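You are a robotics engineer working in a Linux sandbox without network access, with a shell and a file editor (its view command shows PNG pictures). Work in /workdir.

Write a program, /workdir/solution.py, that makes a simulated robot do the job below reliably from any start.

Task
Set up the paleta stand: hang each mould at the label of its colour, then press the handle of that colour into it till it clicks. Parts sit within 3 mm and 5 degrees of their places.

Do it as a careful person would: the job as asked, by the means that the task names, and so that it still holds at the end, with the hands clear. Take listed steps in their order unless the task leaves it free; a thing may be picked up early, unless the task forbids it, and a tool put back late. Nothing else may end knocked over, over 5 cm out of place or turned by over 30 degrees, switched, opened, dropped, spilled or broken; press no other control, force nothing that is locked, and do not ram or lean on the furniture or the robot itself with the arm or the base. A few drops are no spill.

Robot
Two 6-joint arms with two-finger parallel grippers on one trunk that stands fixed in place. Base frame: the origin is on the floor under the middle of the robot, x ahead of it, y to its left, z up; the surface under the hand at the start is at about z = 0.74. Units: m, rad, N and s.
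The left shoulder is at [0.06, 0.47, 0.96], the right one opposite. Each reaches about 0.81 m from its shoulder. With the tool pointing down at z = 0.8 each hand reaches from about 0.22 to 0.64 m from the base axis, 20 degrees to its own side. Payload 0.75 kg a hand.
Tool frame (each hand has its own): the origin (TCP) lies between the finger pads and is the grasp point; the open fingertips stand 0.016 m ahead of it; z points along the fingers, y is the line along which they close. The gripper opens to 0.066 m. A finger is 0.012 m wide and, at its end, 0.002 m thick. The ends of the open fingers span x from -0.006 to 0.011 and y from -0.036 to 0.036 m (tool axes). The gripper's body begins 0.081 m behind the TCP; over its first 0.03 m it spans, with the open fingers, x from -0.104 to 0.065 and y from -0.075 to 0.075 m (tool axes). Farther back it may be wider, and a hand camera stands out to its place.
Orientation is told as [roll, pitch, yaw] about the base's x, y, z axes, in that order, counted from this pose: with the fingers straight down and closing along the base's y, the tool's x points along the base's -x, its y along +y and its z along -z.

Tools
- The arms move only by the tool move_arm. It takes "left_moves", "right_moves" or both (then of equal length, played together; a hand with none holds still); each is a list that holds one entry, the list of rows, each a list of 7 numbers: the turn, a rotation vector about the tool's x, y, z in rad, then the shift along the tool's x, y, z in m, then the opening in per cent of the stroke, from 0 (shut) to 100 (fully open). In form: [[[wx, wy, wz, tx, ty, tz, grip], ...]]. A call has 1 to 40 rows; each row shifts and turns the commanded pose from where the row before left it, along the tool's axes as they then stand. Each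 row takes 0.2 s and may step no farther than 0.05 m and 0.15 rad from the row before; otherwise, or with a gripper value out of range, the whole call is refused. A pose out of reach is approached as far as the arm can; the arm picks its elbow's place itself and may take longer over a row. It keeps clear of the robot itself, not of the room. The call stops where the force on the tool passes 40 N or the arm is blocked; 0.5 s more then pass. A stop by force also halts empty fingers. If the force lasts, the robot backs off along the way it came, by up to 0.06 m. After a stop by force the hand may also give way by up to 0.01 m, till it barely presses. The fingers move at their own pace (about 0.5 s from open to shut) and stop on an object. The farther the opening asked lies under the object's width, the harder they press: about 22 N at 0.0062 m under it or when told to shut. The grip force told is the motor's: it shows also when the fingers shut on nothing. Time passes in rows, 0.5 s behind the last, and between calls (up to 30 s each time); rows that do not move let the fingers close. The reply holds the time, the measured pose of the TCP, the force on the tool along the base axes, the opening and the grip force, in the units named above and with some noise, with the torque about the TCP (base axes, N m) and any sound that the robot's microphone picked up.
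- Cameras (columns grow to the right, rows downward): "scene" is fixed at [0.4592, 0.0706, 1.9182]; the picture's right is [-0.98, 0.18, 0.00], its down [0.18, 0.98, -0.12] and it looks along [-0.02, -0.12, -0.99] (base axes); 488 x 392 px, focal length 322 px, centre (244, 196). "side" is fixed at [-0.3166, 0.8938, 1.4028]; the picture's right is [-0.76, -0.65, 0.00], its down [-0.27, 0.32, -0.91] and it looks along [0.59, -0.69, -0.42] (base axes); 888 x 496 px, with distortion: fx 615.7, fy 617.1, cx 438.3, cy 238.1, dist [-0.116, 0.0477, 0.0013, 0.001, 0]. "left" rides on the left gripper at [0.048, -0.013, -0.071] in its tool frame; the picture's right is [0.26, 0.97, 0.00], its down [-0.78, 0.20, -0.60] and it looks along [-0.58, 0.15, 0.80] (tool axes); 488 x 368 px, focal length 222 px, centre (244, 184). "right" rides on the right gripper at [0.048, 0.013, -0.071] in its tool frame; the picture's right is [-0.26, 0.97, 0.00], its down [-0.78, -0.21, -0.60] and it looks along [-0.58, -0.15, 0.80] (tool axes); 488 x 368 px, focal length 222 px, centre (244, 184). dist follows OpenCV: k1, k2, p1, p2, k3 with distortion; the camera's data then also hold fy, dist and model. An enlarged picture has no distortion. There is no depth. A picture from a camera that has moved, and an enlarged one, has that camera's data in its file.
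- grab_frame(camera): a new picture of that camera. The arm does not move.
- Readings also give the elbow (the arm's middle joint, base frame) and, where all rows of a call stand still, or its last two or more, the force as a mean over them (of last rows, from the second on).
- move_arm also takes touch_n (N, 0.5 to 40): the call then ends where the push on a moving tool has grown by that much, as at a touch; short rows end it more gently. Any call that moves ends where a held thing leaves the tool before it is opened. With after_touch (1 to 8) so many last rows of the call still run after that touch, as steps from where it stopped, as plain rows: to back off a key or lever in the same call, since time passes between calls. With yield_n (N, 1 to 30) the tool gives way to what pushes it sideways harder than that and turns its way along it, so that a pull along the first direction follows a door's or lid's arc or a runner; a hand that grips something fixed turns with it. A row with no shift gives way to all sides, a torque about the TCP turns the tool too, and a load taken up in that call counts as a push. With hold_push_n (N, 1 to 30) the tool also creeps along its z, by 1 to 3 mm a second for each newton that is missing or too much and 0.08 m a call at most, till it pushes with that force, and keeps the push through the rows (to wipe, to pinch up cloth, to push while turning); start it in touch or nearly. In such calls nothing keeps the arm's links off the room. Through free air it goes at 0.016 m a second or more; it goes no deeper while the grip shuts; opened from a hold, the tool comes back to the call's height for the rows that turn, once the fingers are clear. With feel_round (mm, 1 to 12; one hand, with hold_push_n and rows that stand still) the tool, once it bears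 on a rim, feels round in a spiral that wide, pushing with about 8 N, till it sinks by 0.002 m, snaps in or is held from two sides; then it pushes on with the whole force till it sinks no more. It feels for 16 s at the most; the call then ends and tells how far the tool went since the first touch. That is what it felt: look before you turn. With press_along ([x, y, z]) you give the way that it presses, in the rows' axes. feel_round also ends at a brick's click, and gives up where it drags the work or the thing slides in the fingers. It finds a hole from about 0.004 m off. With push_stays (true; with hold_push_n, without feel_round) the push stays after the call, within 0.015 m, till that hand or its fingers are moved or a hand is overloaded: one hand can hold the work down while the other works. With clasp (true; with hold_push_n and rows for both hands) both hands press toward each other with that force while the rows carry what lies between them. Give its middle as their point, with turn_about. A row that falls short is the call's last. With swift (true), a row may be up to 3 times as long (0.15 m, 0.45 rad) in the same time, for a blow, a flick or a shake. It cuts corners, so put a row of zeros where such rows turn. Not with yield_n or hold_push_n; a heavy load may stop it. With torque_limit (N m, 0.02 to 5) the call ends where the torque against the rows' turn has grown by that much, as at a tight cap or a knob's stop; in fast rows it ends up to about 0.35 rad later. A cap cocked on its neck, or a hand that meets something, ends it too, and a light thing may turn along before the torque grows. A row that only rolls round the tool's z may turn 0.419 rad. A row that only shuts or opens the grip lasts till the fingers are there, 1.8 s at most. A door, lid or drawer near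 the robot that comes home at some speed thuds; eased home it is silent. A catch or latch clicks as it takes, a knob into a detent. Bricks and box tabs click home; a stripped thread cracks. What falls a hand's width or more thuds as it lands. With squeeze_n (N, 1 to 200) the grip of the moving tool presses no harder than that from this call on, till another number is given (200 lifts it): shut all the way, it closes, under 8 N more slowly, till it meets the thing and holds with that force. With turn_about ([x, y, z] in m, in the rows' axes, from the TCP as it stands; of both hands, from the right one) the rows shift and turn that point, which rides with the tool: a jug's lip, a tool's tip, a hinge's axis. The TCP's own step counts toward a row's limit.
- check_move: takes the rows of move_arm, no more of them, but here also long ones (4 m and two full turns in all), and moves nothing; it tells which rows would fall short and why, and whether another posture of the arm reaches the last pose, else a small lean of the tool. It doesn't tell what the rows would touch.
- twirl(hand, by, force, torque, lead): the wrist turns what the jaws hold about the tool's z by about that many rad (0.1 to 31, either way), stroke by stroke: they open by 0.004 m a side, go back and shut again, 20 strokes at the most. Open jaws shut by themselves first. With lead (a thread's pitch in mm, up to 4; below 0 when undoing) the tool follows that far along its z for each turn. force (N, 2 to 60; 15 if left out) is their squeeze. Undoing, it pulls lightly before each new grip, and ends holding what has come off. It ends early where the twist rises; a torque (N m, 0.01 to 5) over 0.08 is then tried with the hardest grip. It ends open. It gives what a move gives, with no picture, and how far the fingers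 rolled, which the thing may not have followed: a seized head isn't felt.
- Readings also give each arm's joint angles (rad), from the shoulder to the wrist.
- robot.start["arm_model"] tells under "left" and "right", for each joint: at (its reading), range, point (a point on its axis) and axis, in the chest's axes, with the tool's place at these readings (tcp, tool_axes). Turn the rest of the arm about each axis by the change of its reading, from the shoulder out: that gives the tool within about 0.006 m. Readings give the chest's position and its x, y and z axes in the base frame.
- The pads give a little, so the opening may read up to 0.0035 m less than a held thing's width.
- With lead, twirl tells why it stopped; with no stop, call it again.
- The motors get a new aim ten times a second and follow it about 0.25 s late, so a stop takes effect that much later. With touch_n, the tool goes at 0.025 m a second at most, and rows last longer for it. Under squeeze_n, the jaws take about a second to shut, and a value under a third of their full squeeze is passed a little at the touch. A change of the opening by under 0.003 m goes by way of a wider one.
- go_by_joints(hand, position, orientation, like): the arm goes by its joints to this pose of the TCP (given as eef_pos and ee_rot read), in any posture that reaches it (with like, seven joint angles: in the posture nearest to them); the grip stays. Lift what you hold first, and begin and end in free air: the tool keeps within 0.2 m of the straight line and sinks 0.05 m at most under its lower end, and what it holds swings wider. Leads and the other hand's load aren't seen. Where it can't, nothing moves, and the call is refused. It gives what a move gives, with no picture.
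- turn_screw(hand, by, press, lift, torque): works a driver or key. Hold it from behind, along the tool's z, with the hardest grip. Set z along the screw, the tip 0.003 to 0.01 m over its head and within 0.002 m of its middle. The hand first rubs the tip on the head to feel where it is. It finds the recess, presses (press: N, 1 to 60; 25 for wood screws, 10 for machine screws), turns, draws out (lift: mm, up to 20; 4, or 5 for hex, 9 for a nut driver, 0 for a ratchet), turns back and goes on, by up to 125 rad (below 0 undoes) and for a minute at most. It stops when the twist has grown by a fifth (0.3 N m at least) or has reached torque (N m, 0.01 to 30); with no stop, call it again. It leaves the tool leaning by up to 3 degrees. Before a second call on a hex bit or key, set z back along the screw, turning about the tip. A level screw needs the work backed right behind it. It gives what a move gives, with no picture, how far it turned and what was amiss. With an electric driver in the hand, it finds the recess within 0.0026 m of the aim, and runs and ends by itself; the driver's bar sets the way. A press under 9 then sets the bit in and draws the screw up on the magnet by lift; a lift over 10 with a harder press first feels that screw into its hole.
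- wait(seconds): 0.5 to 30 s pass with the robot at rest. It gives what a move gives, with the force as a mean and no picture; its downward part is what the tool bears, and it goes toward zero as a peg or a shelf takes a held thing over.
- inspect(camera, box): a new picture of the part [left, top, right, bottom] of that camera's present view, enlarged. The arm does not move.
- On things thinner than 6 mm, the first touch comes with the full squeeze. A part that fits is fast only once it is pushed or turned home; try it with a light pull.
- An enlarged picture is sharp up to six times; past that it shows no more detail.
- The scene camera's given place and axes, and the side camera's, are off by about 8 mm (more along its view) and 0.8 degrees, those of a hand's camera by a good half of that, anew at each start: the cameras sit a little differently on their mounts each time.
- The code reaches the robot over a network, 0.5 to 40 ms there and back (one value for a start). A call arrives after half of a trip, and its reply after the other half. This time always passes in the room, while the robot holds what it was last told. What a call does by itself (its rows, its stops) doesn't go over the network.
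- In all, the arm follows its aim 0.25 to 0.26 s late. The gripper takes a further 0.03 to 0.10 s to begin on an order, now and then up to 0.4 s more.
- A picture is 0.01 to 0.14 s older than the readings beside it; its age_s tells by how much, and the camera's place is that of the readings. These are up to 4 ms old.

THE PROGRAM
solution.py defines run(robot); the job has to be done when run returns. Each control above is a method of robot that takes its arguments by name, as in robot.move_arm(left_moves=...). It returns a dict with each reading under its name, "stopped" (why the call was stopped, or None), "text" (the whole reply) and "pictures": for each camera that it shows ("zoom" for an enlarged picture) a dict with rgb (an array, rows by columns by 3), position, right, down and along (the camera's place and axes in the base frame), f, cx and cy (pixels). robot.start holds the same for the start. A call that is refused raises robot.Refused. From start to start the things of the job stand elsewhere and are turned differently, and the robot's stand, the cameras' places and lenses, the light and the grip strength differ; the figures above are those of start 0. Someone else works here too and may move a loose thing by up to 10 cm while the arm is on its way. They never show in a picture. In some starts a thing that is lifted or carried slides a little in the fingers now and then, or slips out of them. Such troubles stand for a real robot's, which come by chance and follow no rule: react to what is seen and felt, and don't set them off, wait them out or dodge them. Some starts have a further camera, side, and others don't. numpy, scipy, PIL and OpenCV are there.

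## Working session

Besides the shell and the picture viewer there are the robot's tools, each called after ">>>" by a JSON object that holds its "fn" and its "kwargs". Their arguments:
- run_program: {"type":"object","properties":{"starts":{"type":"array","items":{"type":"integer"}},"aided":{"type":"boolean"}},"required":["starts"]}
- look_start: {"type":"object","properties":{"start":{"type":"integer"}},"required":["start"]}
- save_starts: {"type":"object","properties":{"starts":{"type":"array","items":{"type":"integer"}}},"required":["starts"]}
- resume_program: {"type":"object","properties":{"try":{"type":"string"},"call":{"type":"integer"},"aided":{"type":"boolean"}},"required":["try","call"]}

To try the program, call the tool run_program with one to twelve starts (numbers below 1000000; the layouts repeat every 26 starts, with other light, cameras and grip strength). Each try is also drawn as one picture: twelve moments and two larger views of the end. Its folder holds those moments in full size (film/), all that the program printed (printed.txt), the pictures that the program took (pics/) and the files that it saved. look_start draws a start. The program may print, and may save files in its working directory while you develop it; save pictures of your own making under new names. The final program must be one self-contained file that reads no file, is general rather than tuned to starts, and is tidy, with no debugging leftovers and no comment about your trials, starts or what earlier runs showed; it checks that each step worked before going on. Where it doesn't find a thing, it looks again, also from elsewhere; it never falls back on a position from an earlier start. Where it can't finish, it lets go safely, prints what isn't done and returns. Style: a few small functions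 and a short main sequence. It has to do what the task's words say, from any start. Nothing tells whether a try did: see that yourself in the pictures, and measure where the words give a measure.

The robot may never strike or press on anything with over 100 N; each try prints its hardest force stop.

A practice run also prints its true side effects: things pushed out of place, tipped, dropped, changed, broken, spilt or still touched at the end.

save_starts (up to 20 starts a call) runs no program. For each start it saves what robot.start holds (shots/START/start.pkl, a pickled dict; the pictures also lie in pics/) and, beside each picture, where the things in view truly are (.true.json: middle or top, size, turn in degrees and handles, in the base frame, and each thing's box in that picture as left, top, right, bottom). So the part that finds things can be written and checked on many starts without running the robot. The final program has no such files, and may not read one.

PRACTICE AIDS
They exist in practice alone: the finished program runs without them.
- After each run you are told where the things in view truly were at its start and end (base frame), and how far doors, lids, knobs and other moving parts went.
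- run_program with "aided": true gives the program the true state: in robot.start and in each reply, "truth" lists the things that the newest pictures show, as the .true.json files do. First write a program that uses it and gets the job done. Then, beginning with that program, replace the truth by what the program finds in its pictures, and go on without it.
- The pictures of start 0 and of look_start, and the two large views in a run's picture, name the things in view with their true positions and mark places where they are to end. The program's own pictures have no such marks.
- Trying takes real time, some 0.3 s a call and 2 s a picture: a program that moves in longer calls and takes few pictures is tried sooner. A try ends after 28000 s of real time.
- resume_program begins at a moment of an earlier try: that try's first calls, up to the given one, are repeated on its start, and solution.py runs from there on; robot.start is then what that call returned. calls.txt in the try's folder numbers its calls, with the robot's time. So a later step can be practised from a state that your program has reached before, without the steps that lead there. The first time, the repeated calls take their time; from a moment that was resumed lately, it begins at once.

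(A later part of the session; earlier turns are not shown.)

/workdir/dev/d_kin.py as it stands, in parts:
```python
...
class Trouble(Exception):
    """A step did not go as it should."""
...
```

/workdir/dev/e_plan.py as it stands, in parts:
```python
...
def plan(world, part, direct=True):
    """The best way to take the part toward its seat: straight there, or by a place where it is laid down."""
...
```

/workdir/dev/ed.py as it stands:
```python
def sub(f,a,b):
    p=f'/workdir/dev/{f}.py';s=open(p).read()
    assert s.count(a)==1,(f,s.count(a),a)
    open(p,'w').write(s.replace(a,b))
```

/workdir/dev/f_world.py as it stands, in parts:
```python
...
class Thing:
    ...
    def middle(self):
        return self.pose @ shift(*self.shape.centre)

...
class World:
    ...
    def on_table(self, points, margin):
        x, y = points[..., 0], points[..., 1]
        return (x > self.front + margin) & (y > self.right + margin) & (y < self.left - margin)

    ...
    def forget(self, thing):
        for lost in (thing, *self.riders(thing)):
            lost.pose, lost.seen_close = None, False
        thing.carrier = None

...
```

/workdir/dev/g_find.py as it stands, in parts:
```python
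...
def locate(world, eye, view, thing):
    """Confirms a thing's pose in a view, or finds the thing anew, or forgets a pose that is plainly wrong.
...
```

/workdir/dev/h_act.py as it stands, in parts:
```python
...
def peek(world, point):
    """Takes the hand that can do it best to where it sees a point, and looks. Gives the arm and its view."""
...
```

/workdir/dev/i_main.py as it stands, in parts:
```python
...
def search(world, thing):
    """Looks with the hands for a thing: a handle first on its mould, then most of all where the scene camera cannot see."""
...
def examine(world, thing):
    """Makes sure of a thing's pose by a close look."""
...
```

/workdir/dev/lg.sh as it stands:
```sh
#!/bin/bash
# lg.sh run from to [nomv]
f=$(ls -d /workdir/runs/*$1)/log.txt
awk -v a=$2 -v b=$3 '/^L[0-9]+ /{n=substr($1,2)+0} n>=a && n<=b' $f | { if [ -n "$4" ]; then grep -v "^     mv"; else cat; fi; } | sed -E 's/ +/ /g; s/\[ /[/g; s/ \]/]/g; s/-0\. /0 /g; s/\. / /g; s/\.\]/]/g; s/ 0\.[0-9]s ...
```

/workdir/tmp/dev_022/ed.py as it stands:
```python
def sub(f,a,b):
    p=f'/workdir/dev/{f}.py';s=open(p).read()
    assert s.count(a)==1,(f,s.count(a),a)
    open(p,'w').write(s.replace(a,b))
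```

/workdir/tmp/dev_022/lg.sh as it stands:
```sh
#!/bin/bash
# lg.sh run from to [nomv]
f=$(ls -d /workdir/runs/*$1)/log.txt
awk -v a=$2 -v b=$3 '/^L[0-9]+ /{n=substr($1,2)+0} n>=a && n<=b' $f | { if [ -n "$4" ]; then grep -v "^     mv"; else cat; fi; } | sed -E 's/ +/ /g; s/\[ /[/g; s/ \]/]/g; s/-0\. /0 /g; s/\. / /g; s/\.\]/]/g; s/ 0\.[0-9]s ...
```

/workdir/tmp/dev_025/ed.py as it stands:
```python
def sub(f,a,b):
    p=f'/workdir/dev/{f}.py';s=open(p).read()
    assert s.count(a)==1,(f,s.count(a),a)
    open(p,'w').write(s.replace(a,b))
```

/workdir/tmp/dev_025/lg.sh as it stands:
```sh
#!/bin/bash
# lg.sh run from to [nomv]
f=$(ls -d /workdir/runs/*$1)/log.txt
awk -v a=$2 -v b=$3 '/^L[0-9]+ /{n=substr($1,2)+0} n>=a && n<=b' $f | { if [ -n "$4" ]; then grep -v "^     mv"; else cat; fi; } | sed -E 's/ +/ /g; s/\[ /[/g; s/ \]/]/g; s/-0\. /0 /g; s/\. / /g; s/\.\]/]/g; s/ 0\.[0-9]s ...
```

>>> {"fn": "run_program", "kwargs": {"starts": [60,64,65,66,67,68,69,71,72,73,75,76], "aided": true}}

```text
start 60: the program ran to its end; ended at 641 s after 556 calls; force stops 0; side effects: none; picture: runs/032_start60/film.png
truly, at the start (base frame, m): paleta stand middle [0.495, -0.048, 0.779], turned -73.0 degrees; green paleta mould middle [0.466, 0.252, 0.765], turned -95.0 degrees; pink paleta mould middle [0.48, 0.396, 0.765], turned -95.0 degrees; yellow paleta mould middle [0.46, 0.181, 0.765], turned -95.0 degrees; white paleta mould middle [0.473, 0.324, 0.765], turned -95.0 degrees; green paleta handle middle [0.347, -0.451, 0.764], turned -128.0 degrees; pink paleta handle middle [0.607, -0.436, 0.758], turned 120.0 degrees; yellow paleta handle middle [0.564, -0.245, 0.756], turned 63.0 degrees; white paleta handle middle [0.57, -0.365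, 0.758], turned -21.0 degrees; mould board middle [0.47, 0.288, 0.748], turned -95.0 degrees; handle holder middle [0.446, -0.355, 0.78], turned -102.0 degrees; paleta leaflet middle [0.719, -0.024, 0.873], turned -92.0 degrees
truly, at the end (base frame, m): paleta stand middle [0.495, -0.048, 0.779], turned -73.0 degrees; green paleta mould middle [0.464, 0.053, 0.796], turned 107.0 degrees; pink paleta mould middle [0.484, -0.014, 0.796], turned 107.0 degrees; yellow paleta mould middle [0.504, -0.081, 0.796], turned 107.0 degrees; white paleta mould middle [0.526, -0.148, 0.796], turned 107.0 degrees; green paleta handle middle [0.464, 0.053, 0.831], turned 107.0 degrees; pink paleta handle middle [0.484, -0.014, 0.831], turned -73.0 degrees; yellow paleta handle middle [0.504, -0.081, 0.831], turned 106.0 degrees; white paleta handle middle [0.526, -0.148, 0.831], turned 107.0 degrees
L78 the fingers missed the green handle
L85 the pink handle has slid in the fingers
L109 the yellow handle did not click
L139 the right arm finds no free way
gml-3 yml-4> ymr-0 pml-9> pmr-3 wml-9> wmr-5 ghr-3 phr-8> phl0 yhr-6 whr-8> whr-2 ghr-8> ghl1 | looks 156 cpu 130 real 1288

start 64: the program ran to its end; ended at 516 s after 453 calls; force stops 0; side effects: none; picture: runs/032_start64/film.png
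truly, at the start (base frame, m): paleta stand middle [0.553, 0.013, 0.779], turned -86.0 degrees; green paleta mould middle [0.495, 0.3, 0.765], turned -93.0 degrees; pink paleta mould middle [0.502, 0.444, 0.765], turned -93.0 degrees; yellow paleta mould middle [0.492, 0.228, 0.765], turned -93.0 degrees; white paleta mould middle [0.498, 0.372, 0.765], turned -93.0 degrees; green paleta handle middle [0.383, -0.277, 0.758], turned -159.0 degrees; pink paleta handle middle [0.513, -0.449, 0.758], turned -59.0 degrees; yellow paleta handle middle [0.329, -0.203, 0.756], turned -31.0 degrees; white paleta handle middle [0.586, -0.251, 0.816], turned -106.0 degrees; mould board middle [0.497, 0.336, 0.748], turned -93.0 degrees; handle holder middle [0.535, -0.284, 0.78], turned -106.0 degrees
truly, at the end (base frame, m): paleta stand middle [0.553, 0.013, 0.779], turned -86.0 degrees; green paleta mould middle [0.546, 0.117, 0.796], turned 94.0 degrees; pink paleta mould middle [0.551, 0.047, 0.796], turned 94.0 degrees; yellow paleta mould middle [0.556, -0.022, 0.796], turned 94.0 degrees; white paleta mould middle [0.561, -0.091, 0.796], turned 94.0 degrees; green paleta handle middle [0.546, 0.117, 0.831], turned 94.0 degrees; pink paleta handle middle [0.551, 0.047, 0.831], turned -86.0 degrees; yellow paleta handle middle [0.556, -0.022, 0.831], turned -86.0 degrees; white paleta handle middle [0.561, -0.091, 0.831], turned -86.0 degrees
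L104 the yellow handle is not where it was
gml-3 pml-6 yml-8> ymr-4 wml-7> wmr-8 ghr-8> ghl-3 phr-8> phl1 yhr-2 whr2 yhr-1 | looks 128 cpu 96 real 1013

start 65: the program ran to its end; ended at 478 s after 418 calls; force stops 0; side effects: none; picture: runs/032_start65/film.png
truly, at the start (base frame, m): paleta stand middle [0.551, -0.01, 0.779], turned 92.0 degrees; green paleta mould middle [0.481, 0.3, 0.765], turned -95.0 degrees; pink paleta mould middle [0.492, 0.443, 0.765], turned -95.0 degrees; yellow paleta mould middle [0.475, 0.228, 0.765], turned -95.0 degrees; white paleta mould middle [0.486, 0.371, 0.765], turned -95.0 degrees; green paleta handle middle [0.388, -0.477, 0.758], turned 146.0 degrees; pink paleta handle middle [0.564, -0.449, 0.758], turned 84.0 degrees; yellow paleta handle middle [0.362, -0.374, 0.758], turned 167.0 degrees; white paleta handle middle [0.516, -0.25, 0.816], turned -93.0 degrees; handle holder middle [0.474, -0.293, 0.78], turned -93.0 degrees
truly, at the end (base frame, m): paleta stand middle [0.551, -0.01, 0.779], turned 92.0 degrees; green paleta mould middle [0.556, -0.114, 0.796], turned 93.0 degrees; pink paleta mould middle [0.553, -0.044, 0.796], turned 92.0 degrees; yellow paleta mould middle [0.55, 0.025, 0.796], turned 93.0 degrees; white paleta mould middle [0.546, 0.095, 0.796], turned 91.0 degrees; green paleta handle middle [0.556, -0.114, 0.831], turned -87.0 degrees; pink paleta handle middle [0.553, -0.044, 0.831], turned 93.0 degrees; yellow paleta handle middle [0.55, 0.025, 0.831], turned -87.0 degrees; white paleta handle middle [0.546, 0.095, 0.831], turned -88.0 degrees
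L45 the pink mould is not where it was
gml-7> gmr-0 yml-2 wml-5 pml-7> pml-8> pmr-3 ghr-2 phr-8> phr-1 yhr-3 whr-4> whl1 | looks 122 cpu 91 real 947

start 66: the program ran to its end; ended at 560 s after 478 calls; force stops 0; side effects: none; picture: runs/032_start66/film.png
truly, at the start (base frame, m): paleta stand middle [0.529, -0.142, 0.779], turned -85.0 degrees; green paleta mould middle [0.517, 0.142, 0.765], turned -92.0 degrees; pink paleta mould middle [0.522, 0.286, 0.765], turned -92.0 degrees; yellow paleta mould middle [0.515, 0.07, 0.765], turned -92.0 degrees; white paleta mould middle [0.52, 0.214, 0.765], turned -92.0 degrees; green paleta handle middle [0.517, -0.571, 0.796], turned -160.0 degrees; pink paleta handle middle [0.603, -0.455, 0.753], turned -121.0 degrees; yellow paleta handle middle [0.378, -0.425, 0.796], turned -59.0 degrees; white paleta handle middle [0.552, -0.352, 0.758], turned 4.0 degrees; mould board middle [0.519, 0.178, 0.748], turned -92.0 degrees; handle holder middle [0.486, -0.471, 0.78], turned -65.0 degrees
truly, at the end (base frame, m): paleta stand middle [0.529, -0.141, 0.779], turned -85.0 degrees; green paleta mould middle [0.519, -0.036, 0.796], turned 96.0 degrees; pink paleta mould middle [0.526, -0.106, 0.796], turned 95.0 degrees; yellow paleta mould middle [0.531, -0.176, 0.796], turned 95.0 degrees; white paleta mould middle [0.54, -0.245, 0.796], turned 96.0 degrees; green paleta handle middle [0.519, -0.036, 0.831], turned -84.0 degrees; pink paleta handle middle [0.526, -0.106, 0.831], turned 95.0 degrees; yellow paleta handle middle [0.531, -0.176, 0.831], turned 96.0 degrees; white paleta handle middle [0.54, -0.245, 0.831], turned 97.0 degrees
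L63 the white mould is not where it was
L96 the fingers missed the pink handle
gml-7> gmr-0 yml-6> ymr-0 pml-10> pmr-4 wml-7> wml-7> wmr-3 ghr2 phr-9 yhr2 whr-8> whr-2 phr-9> phr-2 | looks 145 cpu 103 real 1110

start 67: the program ran to its end; ended at 400 s after 367 calls; force stops 0; side effects: none; picture: runs/032_start67/film.png
truly, at the start (base frame, m): paleta stand middle [0.408, -0.116, 0.779], turned -115.0 degrees; green paleta mould middle [0.418, 0.196, 0.765], turned -91.0 degrees; pink paleta mould middle [0.421, 0.339, 0.765], turned -91.0 degrees; yellow paleta mould middle [0.417, 0.124, 0.765], turned -91.0 degrees; white paleta mould middle [0.419, 0.268, 0.765], turned -91.0 degrees; green paleta handle middle [0.338, -0.47, 0.816], turned -93.0 degrees; pink paleta handle middle [0.498, -0.454, 0.756], turned -114.0 degrees; yellow paleta handle middle [0.343, -0.381, 0.816], turned -93.0 degrees; white paleta handle middle [0.546, -0.305, 0.758], turned -18.0 degrees; mould board middle [0.419, 0.232, 0.748], turned -91.0 degrees; paleta leaflet middle [0.66, -0.061, 0.873], turned -87.0 degrees; handle holder middle [0.38, -0.428, 0.78], turned -93.0 degrees
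truly, at the end (base frame, m): paleta stand middle [0.408, -0.116, 0.779], turned -115.0 degrees; green paleta mould middle [0.452, -0.02, 0.796], turned 65.0 degrees; pink paleta mould middle [0.423, -0.084, 0.796], turned 65.0 degrees; yellow paleta mould middle [0.393, -0.147, 0.796], turned 65.0 degrees; white paleta mould middle [0.364, -0.211, 0.796], turned -115.0 degrees; green paleta handle middle [0.452, -0.02, 0.831], turned -115.0 degrees; pink paleta handle middle [0.423, -0.084, 0.831], turned 64.0 degrees; yellow paleta handle middle [0.393, -0.147, 0.831], turned -115.0 degrees; white paleta handle middle [0.364, -0.211, 0.831], turned 65.0 degrees; handle holder middle [0.38, -0.428, 0.78], turned -93.0 degrees
L26 something is in the left hand's way
gml-3 pml-5 yml-6 wml-4> wmr-1 yml-6 ghr2 phr-8> phr-4 yhr2 whr-7> whr1 | looks 112 cpu 76 real 887

start 68: the program ran to its end; ended at 626 s after 470 calls; force stops 0; side effects: none; picture: runs/032_start68/film.png
truly, at the start (base frame, m): paleta stand middle [0.546, -0.157, 0.779], turned -88.0 degrees; green paleta mould middle [0.486, 0.142, 0.765], turned -95.0 degrees; pink paleta mould middle [0.498, 0.285, 0.765], turned -95.0 degrees; yellow paleta mould middle [0.48, 0.07, 0.765], turned -95.0 degrees; white paleta mould middle [0.492, 0.213, 0.765], turned -95.0 degrees; green paleta handle middle [0.434, -0.485, 0.816], turned -87.0 degrees; pink paleta handle middle [0.619, -0.517, 0.758], turned 172.0 degrees; yellow paleta handle middle [0.462, -0.281, 0.757], turned 112.0 degrees; white paleta handle middle [0.624, -0.426, 0.753], turned -72.0 degrees; mould board middle [0.489, 0.178, 0.748], turned -95.0 degrees; handle holder middle [0.471, -0.438,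 0.78], turned -87.0 degrees
truly, at the end (base frame, m): paleta stand middle [0.546, -0.157, 0.779], turned -88.0 degrees; green paleta mould middle [0.544, -0.051, 0.796], turned 92.0 degrees; pink paleta mould middle [0.546, -0.121, 0.796], turned 92.0 degrees; yellow paleta mould middle [0.548, -0.192, 0.796], turned 92.0 degrees; white paleta mould middle [0.549, -0.262, 0.796], turned 92.0 degrees; green paleta handle middle [0.544, -0.051, 0.831], turned 92.0 degrees; pink paleta handle middle [0.546, -0.121, 0.831], turned -89.0 degrees; yellow paleta handle middle [0.548, -0.192, 0.831], turned 92.0 degrees; white paleta handle middle [0.549, -0.262, 0.831], turned -88.0 degrees
L54 the white handle is not where it seemed to be
gml-8> gmr-1 yml-4> ymr-0 pml-10> pmr-3 wml-9> wmr-4 ghr2 phr-4 yhr-8> yhr-1 whr-4 | looks 147 cpu 167 real 1177

start 69: the program ran to its end; ended at 464 s after 421 calls; force stops 0; side effects: none; picture: runs/032_start69/film.png
truly, at the start (base frame, m): paleta stand middle [0.439, 0.003, 0.779], turned -95.0 degrees; green paleta mould middle [0.405, 0.295, 0.765], turned -91.0 degrees; pink paleta mould middle [0.409, 0.439, 0.765], turned -91.0 degrees; yellow paleta mould middle [0.404, 0.223, 0.765], turned -91.0 degrees; white paleta mould middle [0.407, 0.367, 0.765], turned -91.0 degrees; green paleta handle middle [0.472, -0.574, 0.758], turned -146.0 degrees; pink paleta handle middle [0.555, -0.297, 0.758], turned -24.0 degrees; yellow paleta handle middle [0.331, -0.18, 0.758], turned -152.0 degrees; white paleta handle middle [0.493, -0.283, 0.758], turned -23.0 degrees; mould board middle [0.406, 0.331, 0.748], turned -91.0 degrees; handle holder middle [0.375, -0.293, 0.78], turned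 -79.0 degrees; paleta leaflet middle [0.672, -0.024, 0.873], turned -104.0 degrees
truly, at the end (base frame, m): paleta stand middle [0.439, 0.003, 0.779], turned -95.0 degrees; green paleta mould middle [0.448, 0.109, 0.796], turned 86.0 degrees; pink paleta mould middle [0.443, 0.038, 0.796], turned 85.0 degrees; yellow paleta mould middle [0.437, -0.031, 0.796], turned 85.0 degrees; white paleta mould middle [0.431, -0.101, 0.796], turned 85.0 degrees; green paleta handle middle [0.448, 0.109, 0.831], turned -94.0 degrees; pink paleta handle middle [0.443, 0.038, 0.831], turned -94.0 degrees; yellow paleta handle middle [0.437, -0.031, 0.831], turned 85.0 degrees; white paleta handle middle [0.431, -0.101, 0.831], turned -95.0 degrees
gml-4 pml-8 yml-3 wml-7> wmr-4 ghr-7> ghl1 yhr-2 phr-9> phl-2 whr-7> whr1 | looks 128 cpu 87 real 999

start 71: the program ran to its end; ended at 403 s after 376 calls; force stops 0; side effects: none; picture: runs/032_start71/film.png
truly, at the start (base frame, m): paleta stand middle [0.45, 0.013, 0.779], turned -85.0 degrees; green paleta mould middle [0.387, 0.301, 0.765], turned -82.0 degrees; pink paleta mould middle [0.367, 0.444, 0.765], turned -82.0 degrees; yellow paleta mould middle [0.397, 0.23, 0.765], turned -82.0 degrees; white paleta mould middle [0.377, 0.373, 0.765], turned -82.0 degrees; green paleta handle middle [0.269, -0.323, 0.756], turned -131.0 degrees; pink paleta handle middle [0.415, -0.396, 0.796], turned -19.0 degrees; yellow paleta handle middle [0.297, -0.206, 0.796], turned 36.0 degrees; white paleta handle middle [0.496, -0.258, 0.756], turned -57.0 degrees; handle holder middle [0.379, -0.296, 0.78], turned -82.0 degrees; mould board middle [0.382, 0.337, 0.748], turned -82.0 degrees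; paleta leaflet middle [0.679, 0.028, 0.873], turned -95.0 degrees
truly, at the end (base frame, m): paleta stand middle [0.45, 0.013, 0.779], turned -85.0 degrees; green paleta mould middle [0.441, 0.118, 0.796], turned 95.0 degrees; pink paleta mould middle [0.446, 0.049, 0.796], turned 95.0 degrees; yellow paleta mould middle [0.453, -0.021, 0.796], turned 95.0 degrees; white paleta mould middle [0.459, -0.09, 0.796], turned 95.0 degrees; green paleta handle middle [0.441, 0.118, 0.831], turned -85.0 degrees; pink paleta handle middle [0.446, 0.049, 0.831], turned 95.0 degrees; yellow paleta handle middle [0.453, -0.021, 0.831], turned -85.0 degrees; white paleta handle middle [0.459, -0.09, 0.831], turned -85.0 degrees
gml-3 yml-1 pml-9> pml-3 wml-8> wmr-4 phr1 ghr-8> ghl-3 yhr2 whr-7> whr1 | looks 115 cpu 77 real 871

start 72: the program ran to its end; ended at 405 s after 384 calls; force stops 0; side effects: none; picture: runs/032_start72/film.png
truly, at the start (base frame, m): paleta stand middle [0.548, -0.041, 0.779], turned -93.0 degrees; green paleta mould middle [0.511, 0.25, 0.765], turned -87.0 degrees; pink paleta mould middle [0.503, 0.394, 0.765], turned -87.0 degrees; yellow paleta mould middle [0.514, 0.178, 0.765], turned -87.0 degrees; white paleta mould middle [0.507, 0.322, 0.765], turned -87.0 degrees; green paleta handle middle [0.442, -0.44, 0.796], turned 109.0 degrees; pink paleta handle middle [0.596, -0.455, 0.764], turned -83.0 degrees; yellow paleta handle middle [0.372, -0.364, 0.758], turned -16.0 degrees; white paleta handle middle [0.573, -0.211, 0.763], turned 168.0 degrees; handle holder middle [0.514, -0.355, 0.78], turned -85.0 degrees; paleta leaflet middle [0.76, -0.065, 0.873], turned -99.0 degrees
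truly, at the end (base frame, m): paleta stand middle [0.548, -0.041, 0.779], turned -93.0 degrees; green paleta mould middle [0.553, 0.064, 0.796], turned 86.0 degrees; pink paleta mould middle [0.549, -0.005, 0.796], turned 87.0 degrees; yellow paleta mould middle [0.546, -0.075, 0.796], turned 87.0 degrees; white paleta mould middle [0.541, -0.146, 0.796], turned 87.0 degrees; green paleta handle middle [0.371, 0.048, 0.771], turned -148.0 degrees; pink paleta handle middle [0.549, -0.005, 0.831], turned 87.0 degrees; yellow paleta handle middle [0.546, -0.075, 0.831], turned 87.0 degrees; white paleta handle middle [0.573, -0.211, 0.763], turned 169.0 degrees
L74 the green handle is not where it was
L79 the green handle is not where it was
L98 no hand can look there
L99 no hand can look there
L100 no hand can look there
L101 no hand can look there
L102 no hand can look there
L103 no hand can look there
L104 no hand can look there
L105 no hand can look there
ion.py", line 1716, in run
    print(trouble)
    ~~~~~^^^^^^^^^
  File "solution.py", line 1729, in print
    if STATE['n']>=10 and isinstance(a[0],Exception): raise RuntimeError('too many')
                                                      ^^^^^^^^^^^^^^^^^^^^^^^^^^^^^^
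RuntimeError: too many

gml-4 pml-8 yml-7> ymr-3 wml-7> wmr-3 ghr-4> ghl-3 phr-3 yhr-1 | looks 105 cpu 113 real 883

start 73: the program ran to its end; ended at 456 s after 391 calls; force stops 0; side effects: none; picture: runs/032_start73/film.png
truly, at the start (base frame, m): paleta stand middle [0.443, -0.167, 0.779], turned -90.0 degrees; green paleta mould middle [0.43, 0.141, 0.765], turned -73.0 degrees; pink paleta mould middle [0.389, 0.279, 0.765], turned -73.0 degrees; yellow paleta mould middle [0.451, 0.072, 0.765], turned -73.0 degrees; white paleta mould middle [0.41, 0.21, 0.765], turned -73.0 degrees; green paleta handle middle [0.258, -0.412, 0.758], turned 28.0 degrees; pink paleta handle middle [0.438, -0.495, 0.816], turned -90.0 degrees; yellow paleta handle middle [0.391, -0.324, 0.77], turned 106.0 degrees; white paleta handle middle [0.525, -0.492, 0.758], turned -160.0 degrees; mould board middle [0.42, 0.176, 0.748], turned -73.0 degrees; handle holder middle [0.398, -0.45, 0.78], turned -90.0 degrees; paleta leaflet middle [0.669, -0.195, 0.873], turned -91.0 degrees
truly, at the end (base frame, m): paleta stand middle [0.443, -0.167, 0.779], turned -90.0 degrees; green paleta mould middle [0.443, -0.062, 0.796], turned 90.0 degrees; pink paleta mould middle [0.443, -0.133, 0.796], turned 91.0 degrees; yellow paleta mould middle [0.444, -0.202, 0.796], turned 90.0 degrees; white paleta mould middle [0.444, -0.272, 0.796], turned -90.0 degrees; green paleta handle middle [0.443, -0.062, 0.831], turned -90.0 degrees; pink paleta handle middle [0.443, -0.133, 0.831], turned -89.0 degrees; yellow paleta handle middle [0.444, -0.202, 0.831], turned 91.0 degrees; white paleta handle middle [0.444, -0.272, 0.831], turned -89.0 degrees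; handle holder middle [0.398, -0.45, 0.78], turned -90.0 degrees
gml-6 ymr-2 wml-9> wmr-3 pml-7> pmr-4 ghr-8> ghr-3 phr2 whr-1 yhr-17> yhr-0 | looks 121 cpu 89 real 930

start 75: the program ran to its end; ended at 442 s after 371 calls; force stops 0; side effects: none; picture: runs/032_start75/film.png
truly, at the start (base frame, m): paleta stand middle [0.444, -0.001, 0.779], turned -110.0 degrees; green paleta mould middle [0.411, 0.287, 0.765], turned -95.0 degrees; pink paleta mould middle [0.424, 0.431, 0.765], turned -95.0 degrees; yellow paleta mould middle [0.405, 0.215, 0.765], turned -95.0 degrees; white paleta mould middle [0.418, 0.359, 0.765], turned -95.0 degrees; green paleta handle middle [0.39, -0.471, 0.758], turned -173.0 degrees; pink paleta handle middle [0.579, -0.324, 0.758], turned -58.0 degrees; yellow paleta handle middle [0.383, -0.246, 0.81], turned -70.0 degrees; white paleta handle middle [0.523, -0.274, 0.758], turned 99.0 degrees; mould board middle [0.415, 0.323, 0.748], turned -95.0 degrees; handle holder middle [0.38, -0.299, 0.78], turned -93.0 degrees; paleta leaflet middle [0.68, 0.032, 0.873], turned -82.0 degrees
truly, at the end (base frame, m): paleta stand middle [0.444, -0.001, 0.779], turned -110.0 degrees; green paleta mould middle [0.479, 0.098, 0.796], turned 70.0 degrees; pink paleta mould middle [0.457, 0.032, 0.796], turned 70.0 degrees; yellow paleta mould middle [0.432, -0.034, 0.796], turned 70.0 degrees; white paleta mould middle [0.409, -0.099, 0.796], turned 70.0 degrees; green paleta handle middle [0.479, 0.098, 0.831], turned -110.0 degrees; pink paleta handle middle [0.457, 0.032, 0.831], turned -110.0 degrees; yellow paleta handle middle [0.432, -0.034, 0.831], turned -110.0 degrees; white paleta handle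 middle [0.409, -0.099, 0.831], turned 70.0 degrees
gml-3 pml-7 yml-3 wml-5 ghr-7> ghl0 phr-9> phl-1 yhr2 whr-8> whr1 | looks 112 cpu 83 real 930

start 76: the program ran to its end; ended at 426 s after 368 calls; force stops 0; side effects: none; picture: runs/032_start76/film.png
truly, at the start (base frame, m): paleta stand middle [0.424, 0.01, 0.779], turned -102.0 degrees; green paleta mould middle [0.443, 0.3, 0.765], turned -88.0 degrees; pink paleta mould middle [0.437, 0.443, 0.765], turned -88.0 degrees; yellow paleta mould middle [0.446, 0.228, 0.765], turned -88.0 degrees; white paleta mould middle [0.44, 0.371, 0.765], turned -88.0 degrees; green paleta handle middle [0.447, -0.439, 0.758], turned -83.0 degrees; pink paleta handle middle [0.61, -0.339, 0.771], turned 19.0 degrees; yellow paleta handle middle [0.311, -0.209, 0.796], turned 33.0 degrees; white paleta handle middle [0.538, -0.26, 0.758], turned -119.0 degrees; handle holder middle [0.388, -0.304, 0.78], turned -88.0 degrees; paleta leaflet middle [0.672, -0.003, 0.873], turned -92.0 degrees; mould board middle [0.441, 0.336, 0.748], turned -88.0 degrees
truly, at the end (base frame, m): paleta stand middle [0.424, 0.01, 0.779], turned -102.0 degrees; green paleta mould middle [0.446, 0.112, 0.796], turned 78.0 degrees; pink paleta mould middle [0.431, 0.045, 0.796], turned 78.0 degrees; yellow paleta mould middle [0.417, -0.024, 0.796], turned 79.0 degrees; white paleta mould middle [0.402, -0.092, 0.796], turned 78.0 degrees; green paleta handle middle [0.446, 0.112, 0.831], turned -102.0 degrees; pink paleta handle middle [0.431, 0.045, 0.831], turned -102.0 degrees; yellow paleta handle middle [0.417, -0.024, 0.831], turned -101.0 degrees; white paleta handle middle [0.402, -0.092,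 0.831], turned -102.0 degrees
gml-4 pml-6 yml-3 wml-4 ghr-8> ghl-2 phr-6> phr-1 yhr2 whr-7> whr1 | looks 109 cpu 74 real 892
```

```bash
cd /workdir/dev; W=200 ./lg.sh 032_start72 70 80 1; W=200 ./lg.sh 032_start72 97 99 1; python3 show.py 032_start72 73 78 97 99
```

```text
L70 r t257 d [0.9 0.6 -0.5 -0.3 1.1 -0.8] st:80/85 bo:153/186 gm:15/28 pm:33/47 ym:42/56 load:53/55 d[0.2 1.9 -0.2 1.1 -0.1 0.6] E[-3 4 -2] tilt 66/65 rel[-1 2 -2]
L71 r t264 d [0.2 0.3 0.5 -2.9 2.3 -2.3] st:88/92 bo:140/173 gm:20/34 pm:37/50 ym:42/59 load:52/54 d[0 0.3 0 0.2 0 0.2] E[-3 4 -2] tilt 67/67 rel[-1 1 -3]
L72 r t266 d [-0.1 0 0.1 -0.4 0 -1] st:61/62 bo:82/110 pm:24/37 ym:35/49 load:52/55 d[0 0 0 0 0 0] E[-4 4 -3] tilt 68/67 rel[-2 2 -3]
## let_go
L73 r t269 d [0 0 -0.1 -0.4 -1 2.9] st:91/102 bo:93/126 gm:10/23 pm:23/36 ym:40/52 wm:20/25 gh:23/58 gh:34/63 [gh 70/80 m63] E[-4 3 -1] tilt 112/112 4.7s
!! the green handle is not where it was
## recover
L74 SURVEY le:132/132 st:362/363 ho:195/221 bo:292/337 gm:110/113 pm:107/111 ym:107/110 wm:106/107 gh:109/113 ph:75/81 yh:117/118 wh:82/84
## peek
L75 l t286 d [0.3 0.2 0.1 0.9 2.1 2.2] st:149/183 bo:20/20 gm:35/38 pm:43/48 ym:63/77 wm:23/28 gh:109/111 E[-2 2 -1] tilt 112/112
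 examined gh gh:110/111
## pick gh l-3 w9 p67^ [368.6 50.3 769.9]
L76 l t290 d [-0.3 0.1 -0.4 -1.6 -1.8 -1.1] st:170/182 gm:22/23 pm:43/45 ym:68/83 wm:25/30 gh:80/101 gh:82/102 [gh 82/101 m69] E[-2 2 -1] tilt 112/112 3.4s
L77 l t295 d [0 0 0 -0.4 -0.9 0.3] st:28/34 bo:23/30 gh:59/75 gh:61/77 [gh 48/90 m14] E[-2 2 -1] tilt 112/112 4.2s
L78 l t300 d [-0.8 0.7 0 -0.3 -0.3 0.4] st:29/35 gh:50/72 gh:48/70 [gh 123/127 m68] E[9191 7259 -0] tilt 111/112 3.4s
!! the green handle is not where it was
## recover
L79 SURVEY le:132/132 st:362/362 ho:197/222 bo:297/337 gm:109/113 pm:107/111 ym:109/110 wm:107/108 ph:75/81 yh:118/118 wh:81/83
## pick ph r-3 w24 p67^ [594 -453.1 766]
L80 r t315 d [-0.1 0 0.5 -1.6 0.3 0.1] ho:36/44 ph:103/108 E[-2 3 2] tilt 91/91
L97 r t378 d [0 0.2 -0.1 0.1 -0.4 -1] st:65/65 gm:28/28 ph:24/25 yh:53/64 E[-2 2 0] tilt 0/0
## peek
!! no hand can look there
## recover
L98 SURVEY le:132/132 st:362/363 ho:194/222 bo:296/337 gm:109/113 wm:107/108 ph:61/61 yh:60/60 wh:80/81
## peek
!! no hand can look there
## recover
L99 SURVEY le:131/131 st:357/359 ho:191/222 bo:295/337 gm:109/113 wm:107/108 ph:60/61 yh:60/60 wh:80/81
## peek
!! no hand can look there
## recover
```

View /workdir/tmp/a.png

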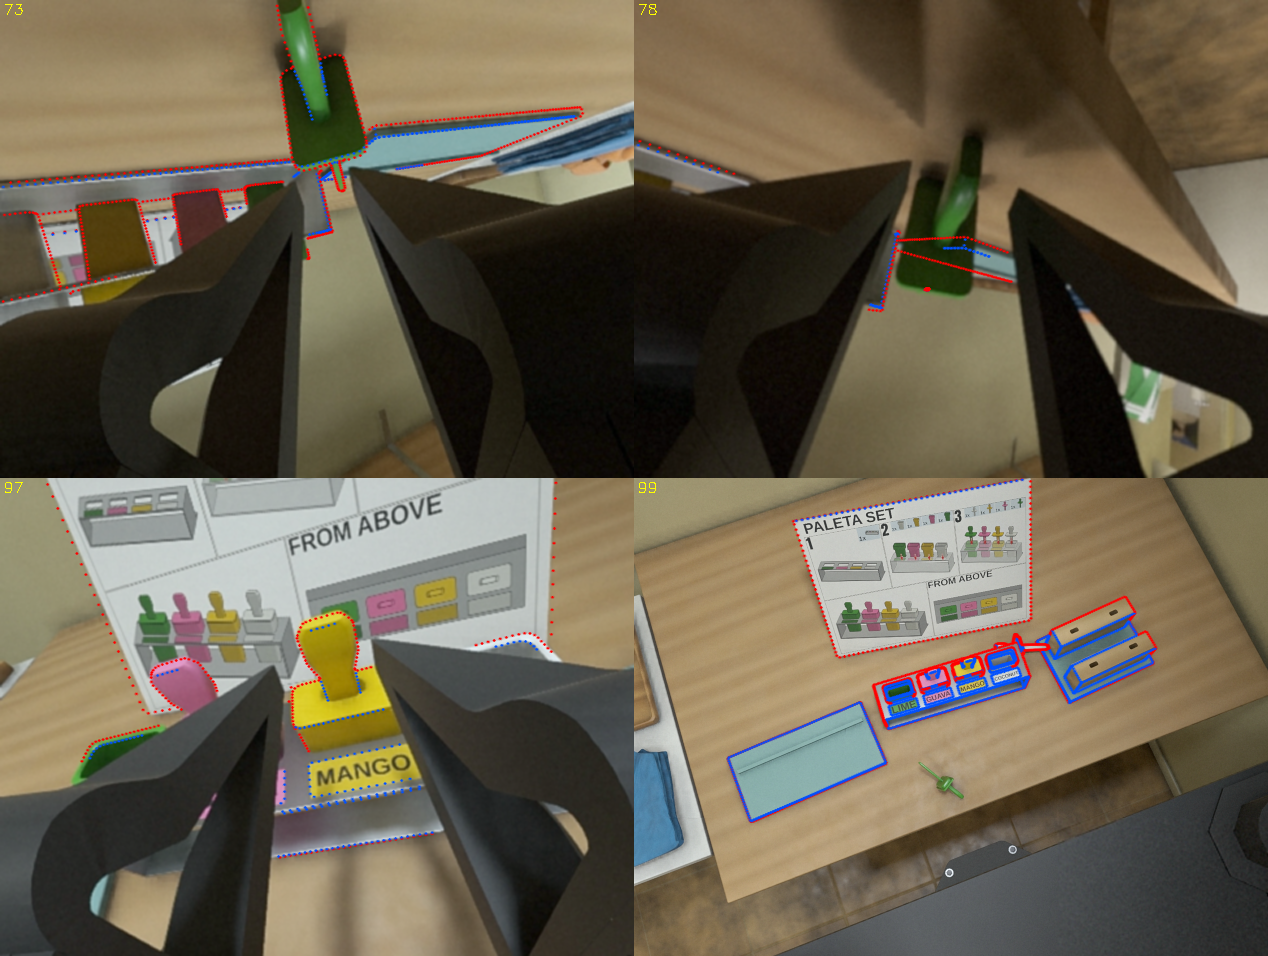

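```bash
cd /workdir/dev; python3 - <<'EOF'
from ed import sub
sub('g_find','''    return [item[1:] for item in sorted(ranked, key=lambda item: -item[0])[:count]]
''','''    return [item[1:] for item in sorted(ranked, key=lambda item: -item[0]) if world.on_table(item[1][:3, 3], -0.04)][:count]
''')
sub('f_world','''        return (x > self.front + margin) & (y > self.right + margin) & (y < self.left - margin)
''','''        return (x > self.front + margin) & (x < 0.95 - margin) & (y > self.right + margin) & (y < self.left - margin)
''')
sub('i_main','''    if thing.pose is None:
        search(world, thing)
    elif not thing.seen_close and not any(thing.pose is not None and locate(world, *peek(world, thing.middle()[:3, 3]), thing)
                                          for _ in range(2)):
        world.forget(thing)
        raise Trouble(f"the {thing.name} is not where it seemed to be")
    thing.seen_close = True
''','''    for _ in range(2):
        if thing.pose is not None and not thing.seen_close:
            thing.seen_close = locate(world, *peek(world, thing.middle()[:3, 3]), thing)
    if not thing.seen_close:
        world.forget(thing)
        search(world, thing)
        thing.seen_close = True
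''')
sub('i_main','''        examine(world, world.task)
        plans.append((plan(world, world.task, not early), world.task))
        if plans[-1][0].mark > -9:
            break
''','''        best = max((way.mark for way, _ in plans), default=-np.inf)
        if best < -9 and (world.task.seen_close or best < -20):
            examine(world, world.task)
            plans.append((plan(world, world.task, not early), world.task))
''')
EOF
W=210 ./lg.sh 032_start60 76 78 | grep -v SURVEY | head -16; W=170 ./lg.sh 032_start60 83 88 1| grep -v SURVEY;  W=210 ./lg.sh 032_start60 105 112 | grep -v SURVEY
```

```text
L76 r t306 d [0.1 -0.2 0 -0.2 -0.7 0.1] ho:64/72 gh:90/100 E[-14 0 2] tilt 111/110
 mv r 9 err [0 0 0 1.2 0.6 -1.1] q F [4.5 -1.3 1.6] o45.0
 mv r 2 err [0 -0.1 -0.3 2.7 -3 3.8] q F [11.1 -7 13.4] o44.6
 mv r 4 err [0.2 0.2 0.1 -2.6 1.2 0.4] q F [6.4 -1.4 -6.3] o45.0
L77 r t309 d [0 -0.2 0 0.2 -0.1 0.2] ho:59/67 gh:86/98 E[-14 0 2] tilt 111/110
!! the fingers missed the green handle
## recover
 mv r 39 err [0 -0.1 0.4 -0.9 -0.2 -1.6] q F [-2.3 0.9 -4.8] o31.0
 mv r 394 err [0.2 0.7 0.5 -0.1 0.6 -3.8] q [-0.3, -0.62, 1.86, -0.0, 2.0, -0.0] F [-2.7 1.7 -6.3] o31.0
## pick ph r-8 w14 p112v> [595.7 -435 758.9]
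 mv r 445 err [0 0.2 0.1 -2 -0.5 0.6] q [0.02, 0.58, 1.15, 0.06, 1.34, -0.45] F [-14.5 -1 -3.2] o39.0
L83 r t336 d [0 0 0 0.2 -0.2 0.2] wh:110/111 load:35/38 d[-0.2 -2 -0.7 -1.1 0.4 -0.8] E[-12 1 1] tilt 104/103 rel[0 -1 0]
## lay_down
L84 r t342 d [0 0 0 0 0 0] st:36/36 gm:19/20 E[-12 1 1] tilt 116/122 rel[-1 -1 0] 1.7s
!! the pink handle has slid in the fingers
## recover
L86 r t345 d [0.3 -0.2 -0.1 0.3 1.6 0.6] st:79/84 load:46/53 d[-0.2 0.5 -0.1 0.7 0.1 -0.2] E[-12 2 -1] tilt 115/121 rel[-1 1 -1]
## lay_down
L87 r t354 d [0 0 0 0 0 0] st:27/33 load:44/54 d[0.1 -0.2 0.3 -0.1 0.2 0.5] E[-11 -1 -2] tilt 111/117 rel[0 -3 -3]
L88 r t356 d [0 0 0 0 0 0] st:36/39 load:45/53 d[0.1 0.1 0.2 -0.1 0.1 0.2] E[-11 -1 -2] tilt 111/116 rel[0 -3 -3]
L105 r t426 d [0 0 0 0 0 0] load:61/77 d[-0.1 -0.2 0 0 0 0.1] E[-9 -1 -0] tilt 0/1 rel[2 -2 -1]
 mv r 33 err [-0.1 0.2 0.1 1.3 -0.2 -0.2] q F [-5.2 -7.5 4.2] o23.1
L106 r t427 d [0 0 0 0 0 0] load:62/77 d[0 -0.1 0 0 0 -0] E[-9 -2 0] tilt 0/1 rel[2 -3 -1]
 mv r 13 err [0 0 0.3 0.6 1.1 -0.5] q F [-6.1 -7.5 4.5] o23.1
 mv r 12 err [-0.1 0 0 0.1 -0.8 0.1] q F [-5.2 -6.5 4.4] o23.1
 mv r 13 err [0 0.1 0 1.2 -0.5 -0.3] q F [-4.9 -6.5 4.8] o23.1
 mv r 12 err [-0.1 0.2 -0.1 -1.4 -0.6 0.8] q F [-4.6 -6.7 5.6] o23.1
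 mv r 2 err [0.2 -0.3 -0.1 -0.1 -1.4 -0.2] q F [-5.6 -6.2 5.6] o23.1
 mv r 5 err [0.1 -0.2 0 1.3 1.2 3.9] q F [-0.6 -0.7 -4.9] o23.1
L107 r t432 d [0 0 0 0 0 0] load:62/77 d[0 -0.1 0 0 0 0.1] E[-9 -2 -1] tilt 1/1 rel[3 -4 -1]
 mv r 3 err [0 0 0.1 1.2 0.9 0.6] q F [1.6 1.9 2.5] o23.1
 mv r 3 err [-0.3 0.2 0 0.5 -0.3 -2] q F [3.3 3.3 2.6] o23.1
L108 r t433 d [0 0 0 0 0 0] load:62/77 d[0 0 0 0 0 -0.1] E[-9 -2 -1] tilt 0/0 rel[2 -3 -1]
 mv r 11 err [-0.3 -0.3 0 -1.1 1.3 1.1] q F [-3.7 -7 5.6] o23.1
 mv r 2 err [0 0 -0.2 -0.9 0.4 -0.4] q F [1.5 1.8 1.6] o23.1
 mv r 2 err [0.1 0.2 0 0.7 -1.1 -1.5] q F [0.9 1.1 -5.9] o23.1
 mv r 6 err [0.7 -0.4 0.1 0.6 0 4.2] q F [-4.2 -6.2 6.5] o23.1
 mv r 1 err [0.7 -0.5 0.3 0.5 0.8 6.3] q F [-3.5 -4.5 5.3] o23.1
 mv r 1 err [0.8 -0.5 0.3 0.9 1.3 8.2] q F [-5.6 -7.6 9.5] o23.1
!! the yellow handle did not click
## recover
 mv r 68 err [-1.6 1.6 -0.8 0.3 -4.2 -16] q F [5.3 6.7 -7.3] o23.3
L110 r t458 d [0 0 0 0 0 0] E[-8 -1 0] tilt 7/7 rel[3 -2 -1] 2.1s
## press
 mv r 41 err [0.6 -0.2 -0.2 -0.6 0.8 3.2] q F [5.8 6.4 -4.9] o23.2
L111 r t464 d [0 0 0 0 0 0] load:67/81 d[-0.1 0 0 0 0 -0.1] E[-9 -1 -0] tilt 1/1 rel[2 -3 -1]
 mv r 34 err [-0.2 0.1 0 -1.7 0.6 -1.3] q F [-5.1 -6.9 4.1] o23.2
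L112 r t464 d [0 0 0 0 0 0] load:66/82 d[0 0.1 0 0.1 0 -0.3] E[-9 -1 -0] tilt 0/0 rel[2 -3 -1]
 mv r 14 err [-0.1 0 -0.1 -0.4 -0.5 -1.5] q F [-5 -6.4 4.9] o23.2
 mv r 11 err [-0.2 0 -0.1 -0.7 -0.1 0.2] q F [-4.3 -6.6 4.4] o23.2
 mv r 13 err [-0.3 0.1 0.1 -1.2 0.9 -0.1] q F [-4.8 -7 4.2] o23.2
 mv r 12 err [0.2 0 0.1 0.4 0.8 0.3] q F [-5.6 -5.8 5.1] o23.2
```

```bash
cd /workdir/dev; W=170 ./lg.sh 032_start60 102 117 1| grep -v SURVEY; python3 show.py 032_start60 77 105 108 113
```

```text
L102 r t416 d [0 0 0 0 0.1 -0.1] ho:21/24 wh:40/46 yh:80/84 E[-11 1 0] tilt 91/90
L103 r t418 d [0 0 0 0 0 -0.2] yh:80/82 E[-11 1 0] tilt 91/90
L104 r t420 d [0 -0.1 0 0 -0.4 0.6] ho:15/22 wh:93/98 load:75/78 d[-0.1 0.1 -1.5 0.2 -1.1 -0.1] E[-11 1 1] tilt 90/90 rel[0 0 -0]
## press
L105 r t426 d [0 0 0 0 0 0] load:61/77 d[-0.1 -0.2 0 0 0 0.1] E[-9 -1 -0] tilt 0/1 rel[2 -2 -1]
L106 r t427 d [0 0 0 0 0 0] load:62/77 d[0 -0.1 0 0 0 -0] E[-9 -2 0] tilt 0/1 rel[2 -3 -1]
L107 r t432 d [0 0 0 0 0 0] load:62/77 d[0 -0.1 0 0 0 0.1] E[-9 -2 -1] tilt 1/1 rel[3 -4 -1]
L108 r t433 d [0 0 0 0 0 0] load:62/77 d[0 0 0 0 0 -0.1] E[-9 -2 -1] tilt 0/0 rel[2 -3 -1]
!! the yellow handle did not click
## recover
L110 r t458 d [0 0 0 0 0 0] E[-8 -1 0] tilt 7/7 rel[3 -2 -1] 2.1s
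## press
L111 r t464 d [0 0 0 0 0 0] load:67/81 d[-0.1 0 0 0 0 -0.1] E[-9 -1 -0] tilt 1/1 rel[2 -3 -1]
L112 r t464 d [0 0 0 0 0 0] load:66/82 d[0 0.1 0 0.1 0 -0.3] E[-9 -1 -0] tilt 0/0 rel[2 -3 -1]
L113 r t468 d [0 0 0 0 0 0] ph:21/21 load:68/82 d[0 0 0 0.1 0 -0.1] E[-9 -1 -0] tilt 0/1 rel[2 -3 -1]
## let_go
L114 r t493 d [0.3 -0.1 0.5 -1.7 2.3 0.4] st:33/35 wm:21/21 ph:22/22 yh:42/43 E[-10 1 0] tilt 1/0
## pick wh r-8 w14 p105^> [558.8 -363.9 759.1]
L115 r t503 d [0 0.1 -0.2 -0.3 -0.9 -3.3] ho:76/85 wh:110/110 E[-11 1 1] tilt 105/105
L116 r t504 d [-0.1 -0.1 0.1 0.5 0.2 1.2] ho:22/27 wh:108/108 E[-11 1 1] tilt 105/105
L117 r t506 d [-0.1 0 0 -0.2 -0.1 0.5] ho:14/21 wh:108/109 E[-11 1 1] tilt 105/105
```

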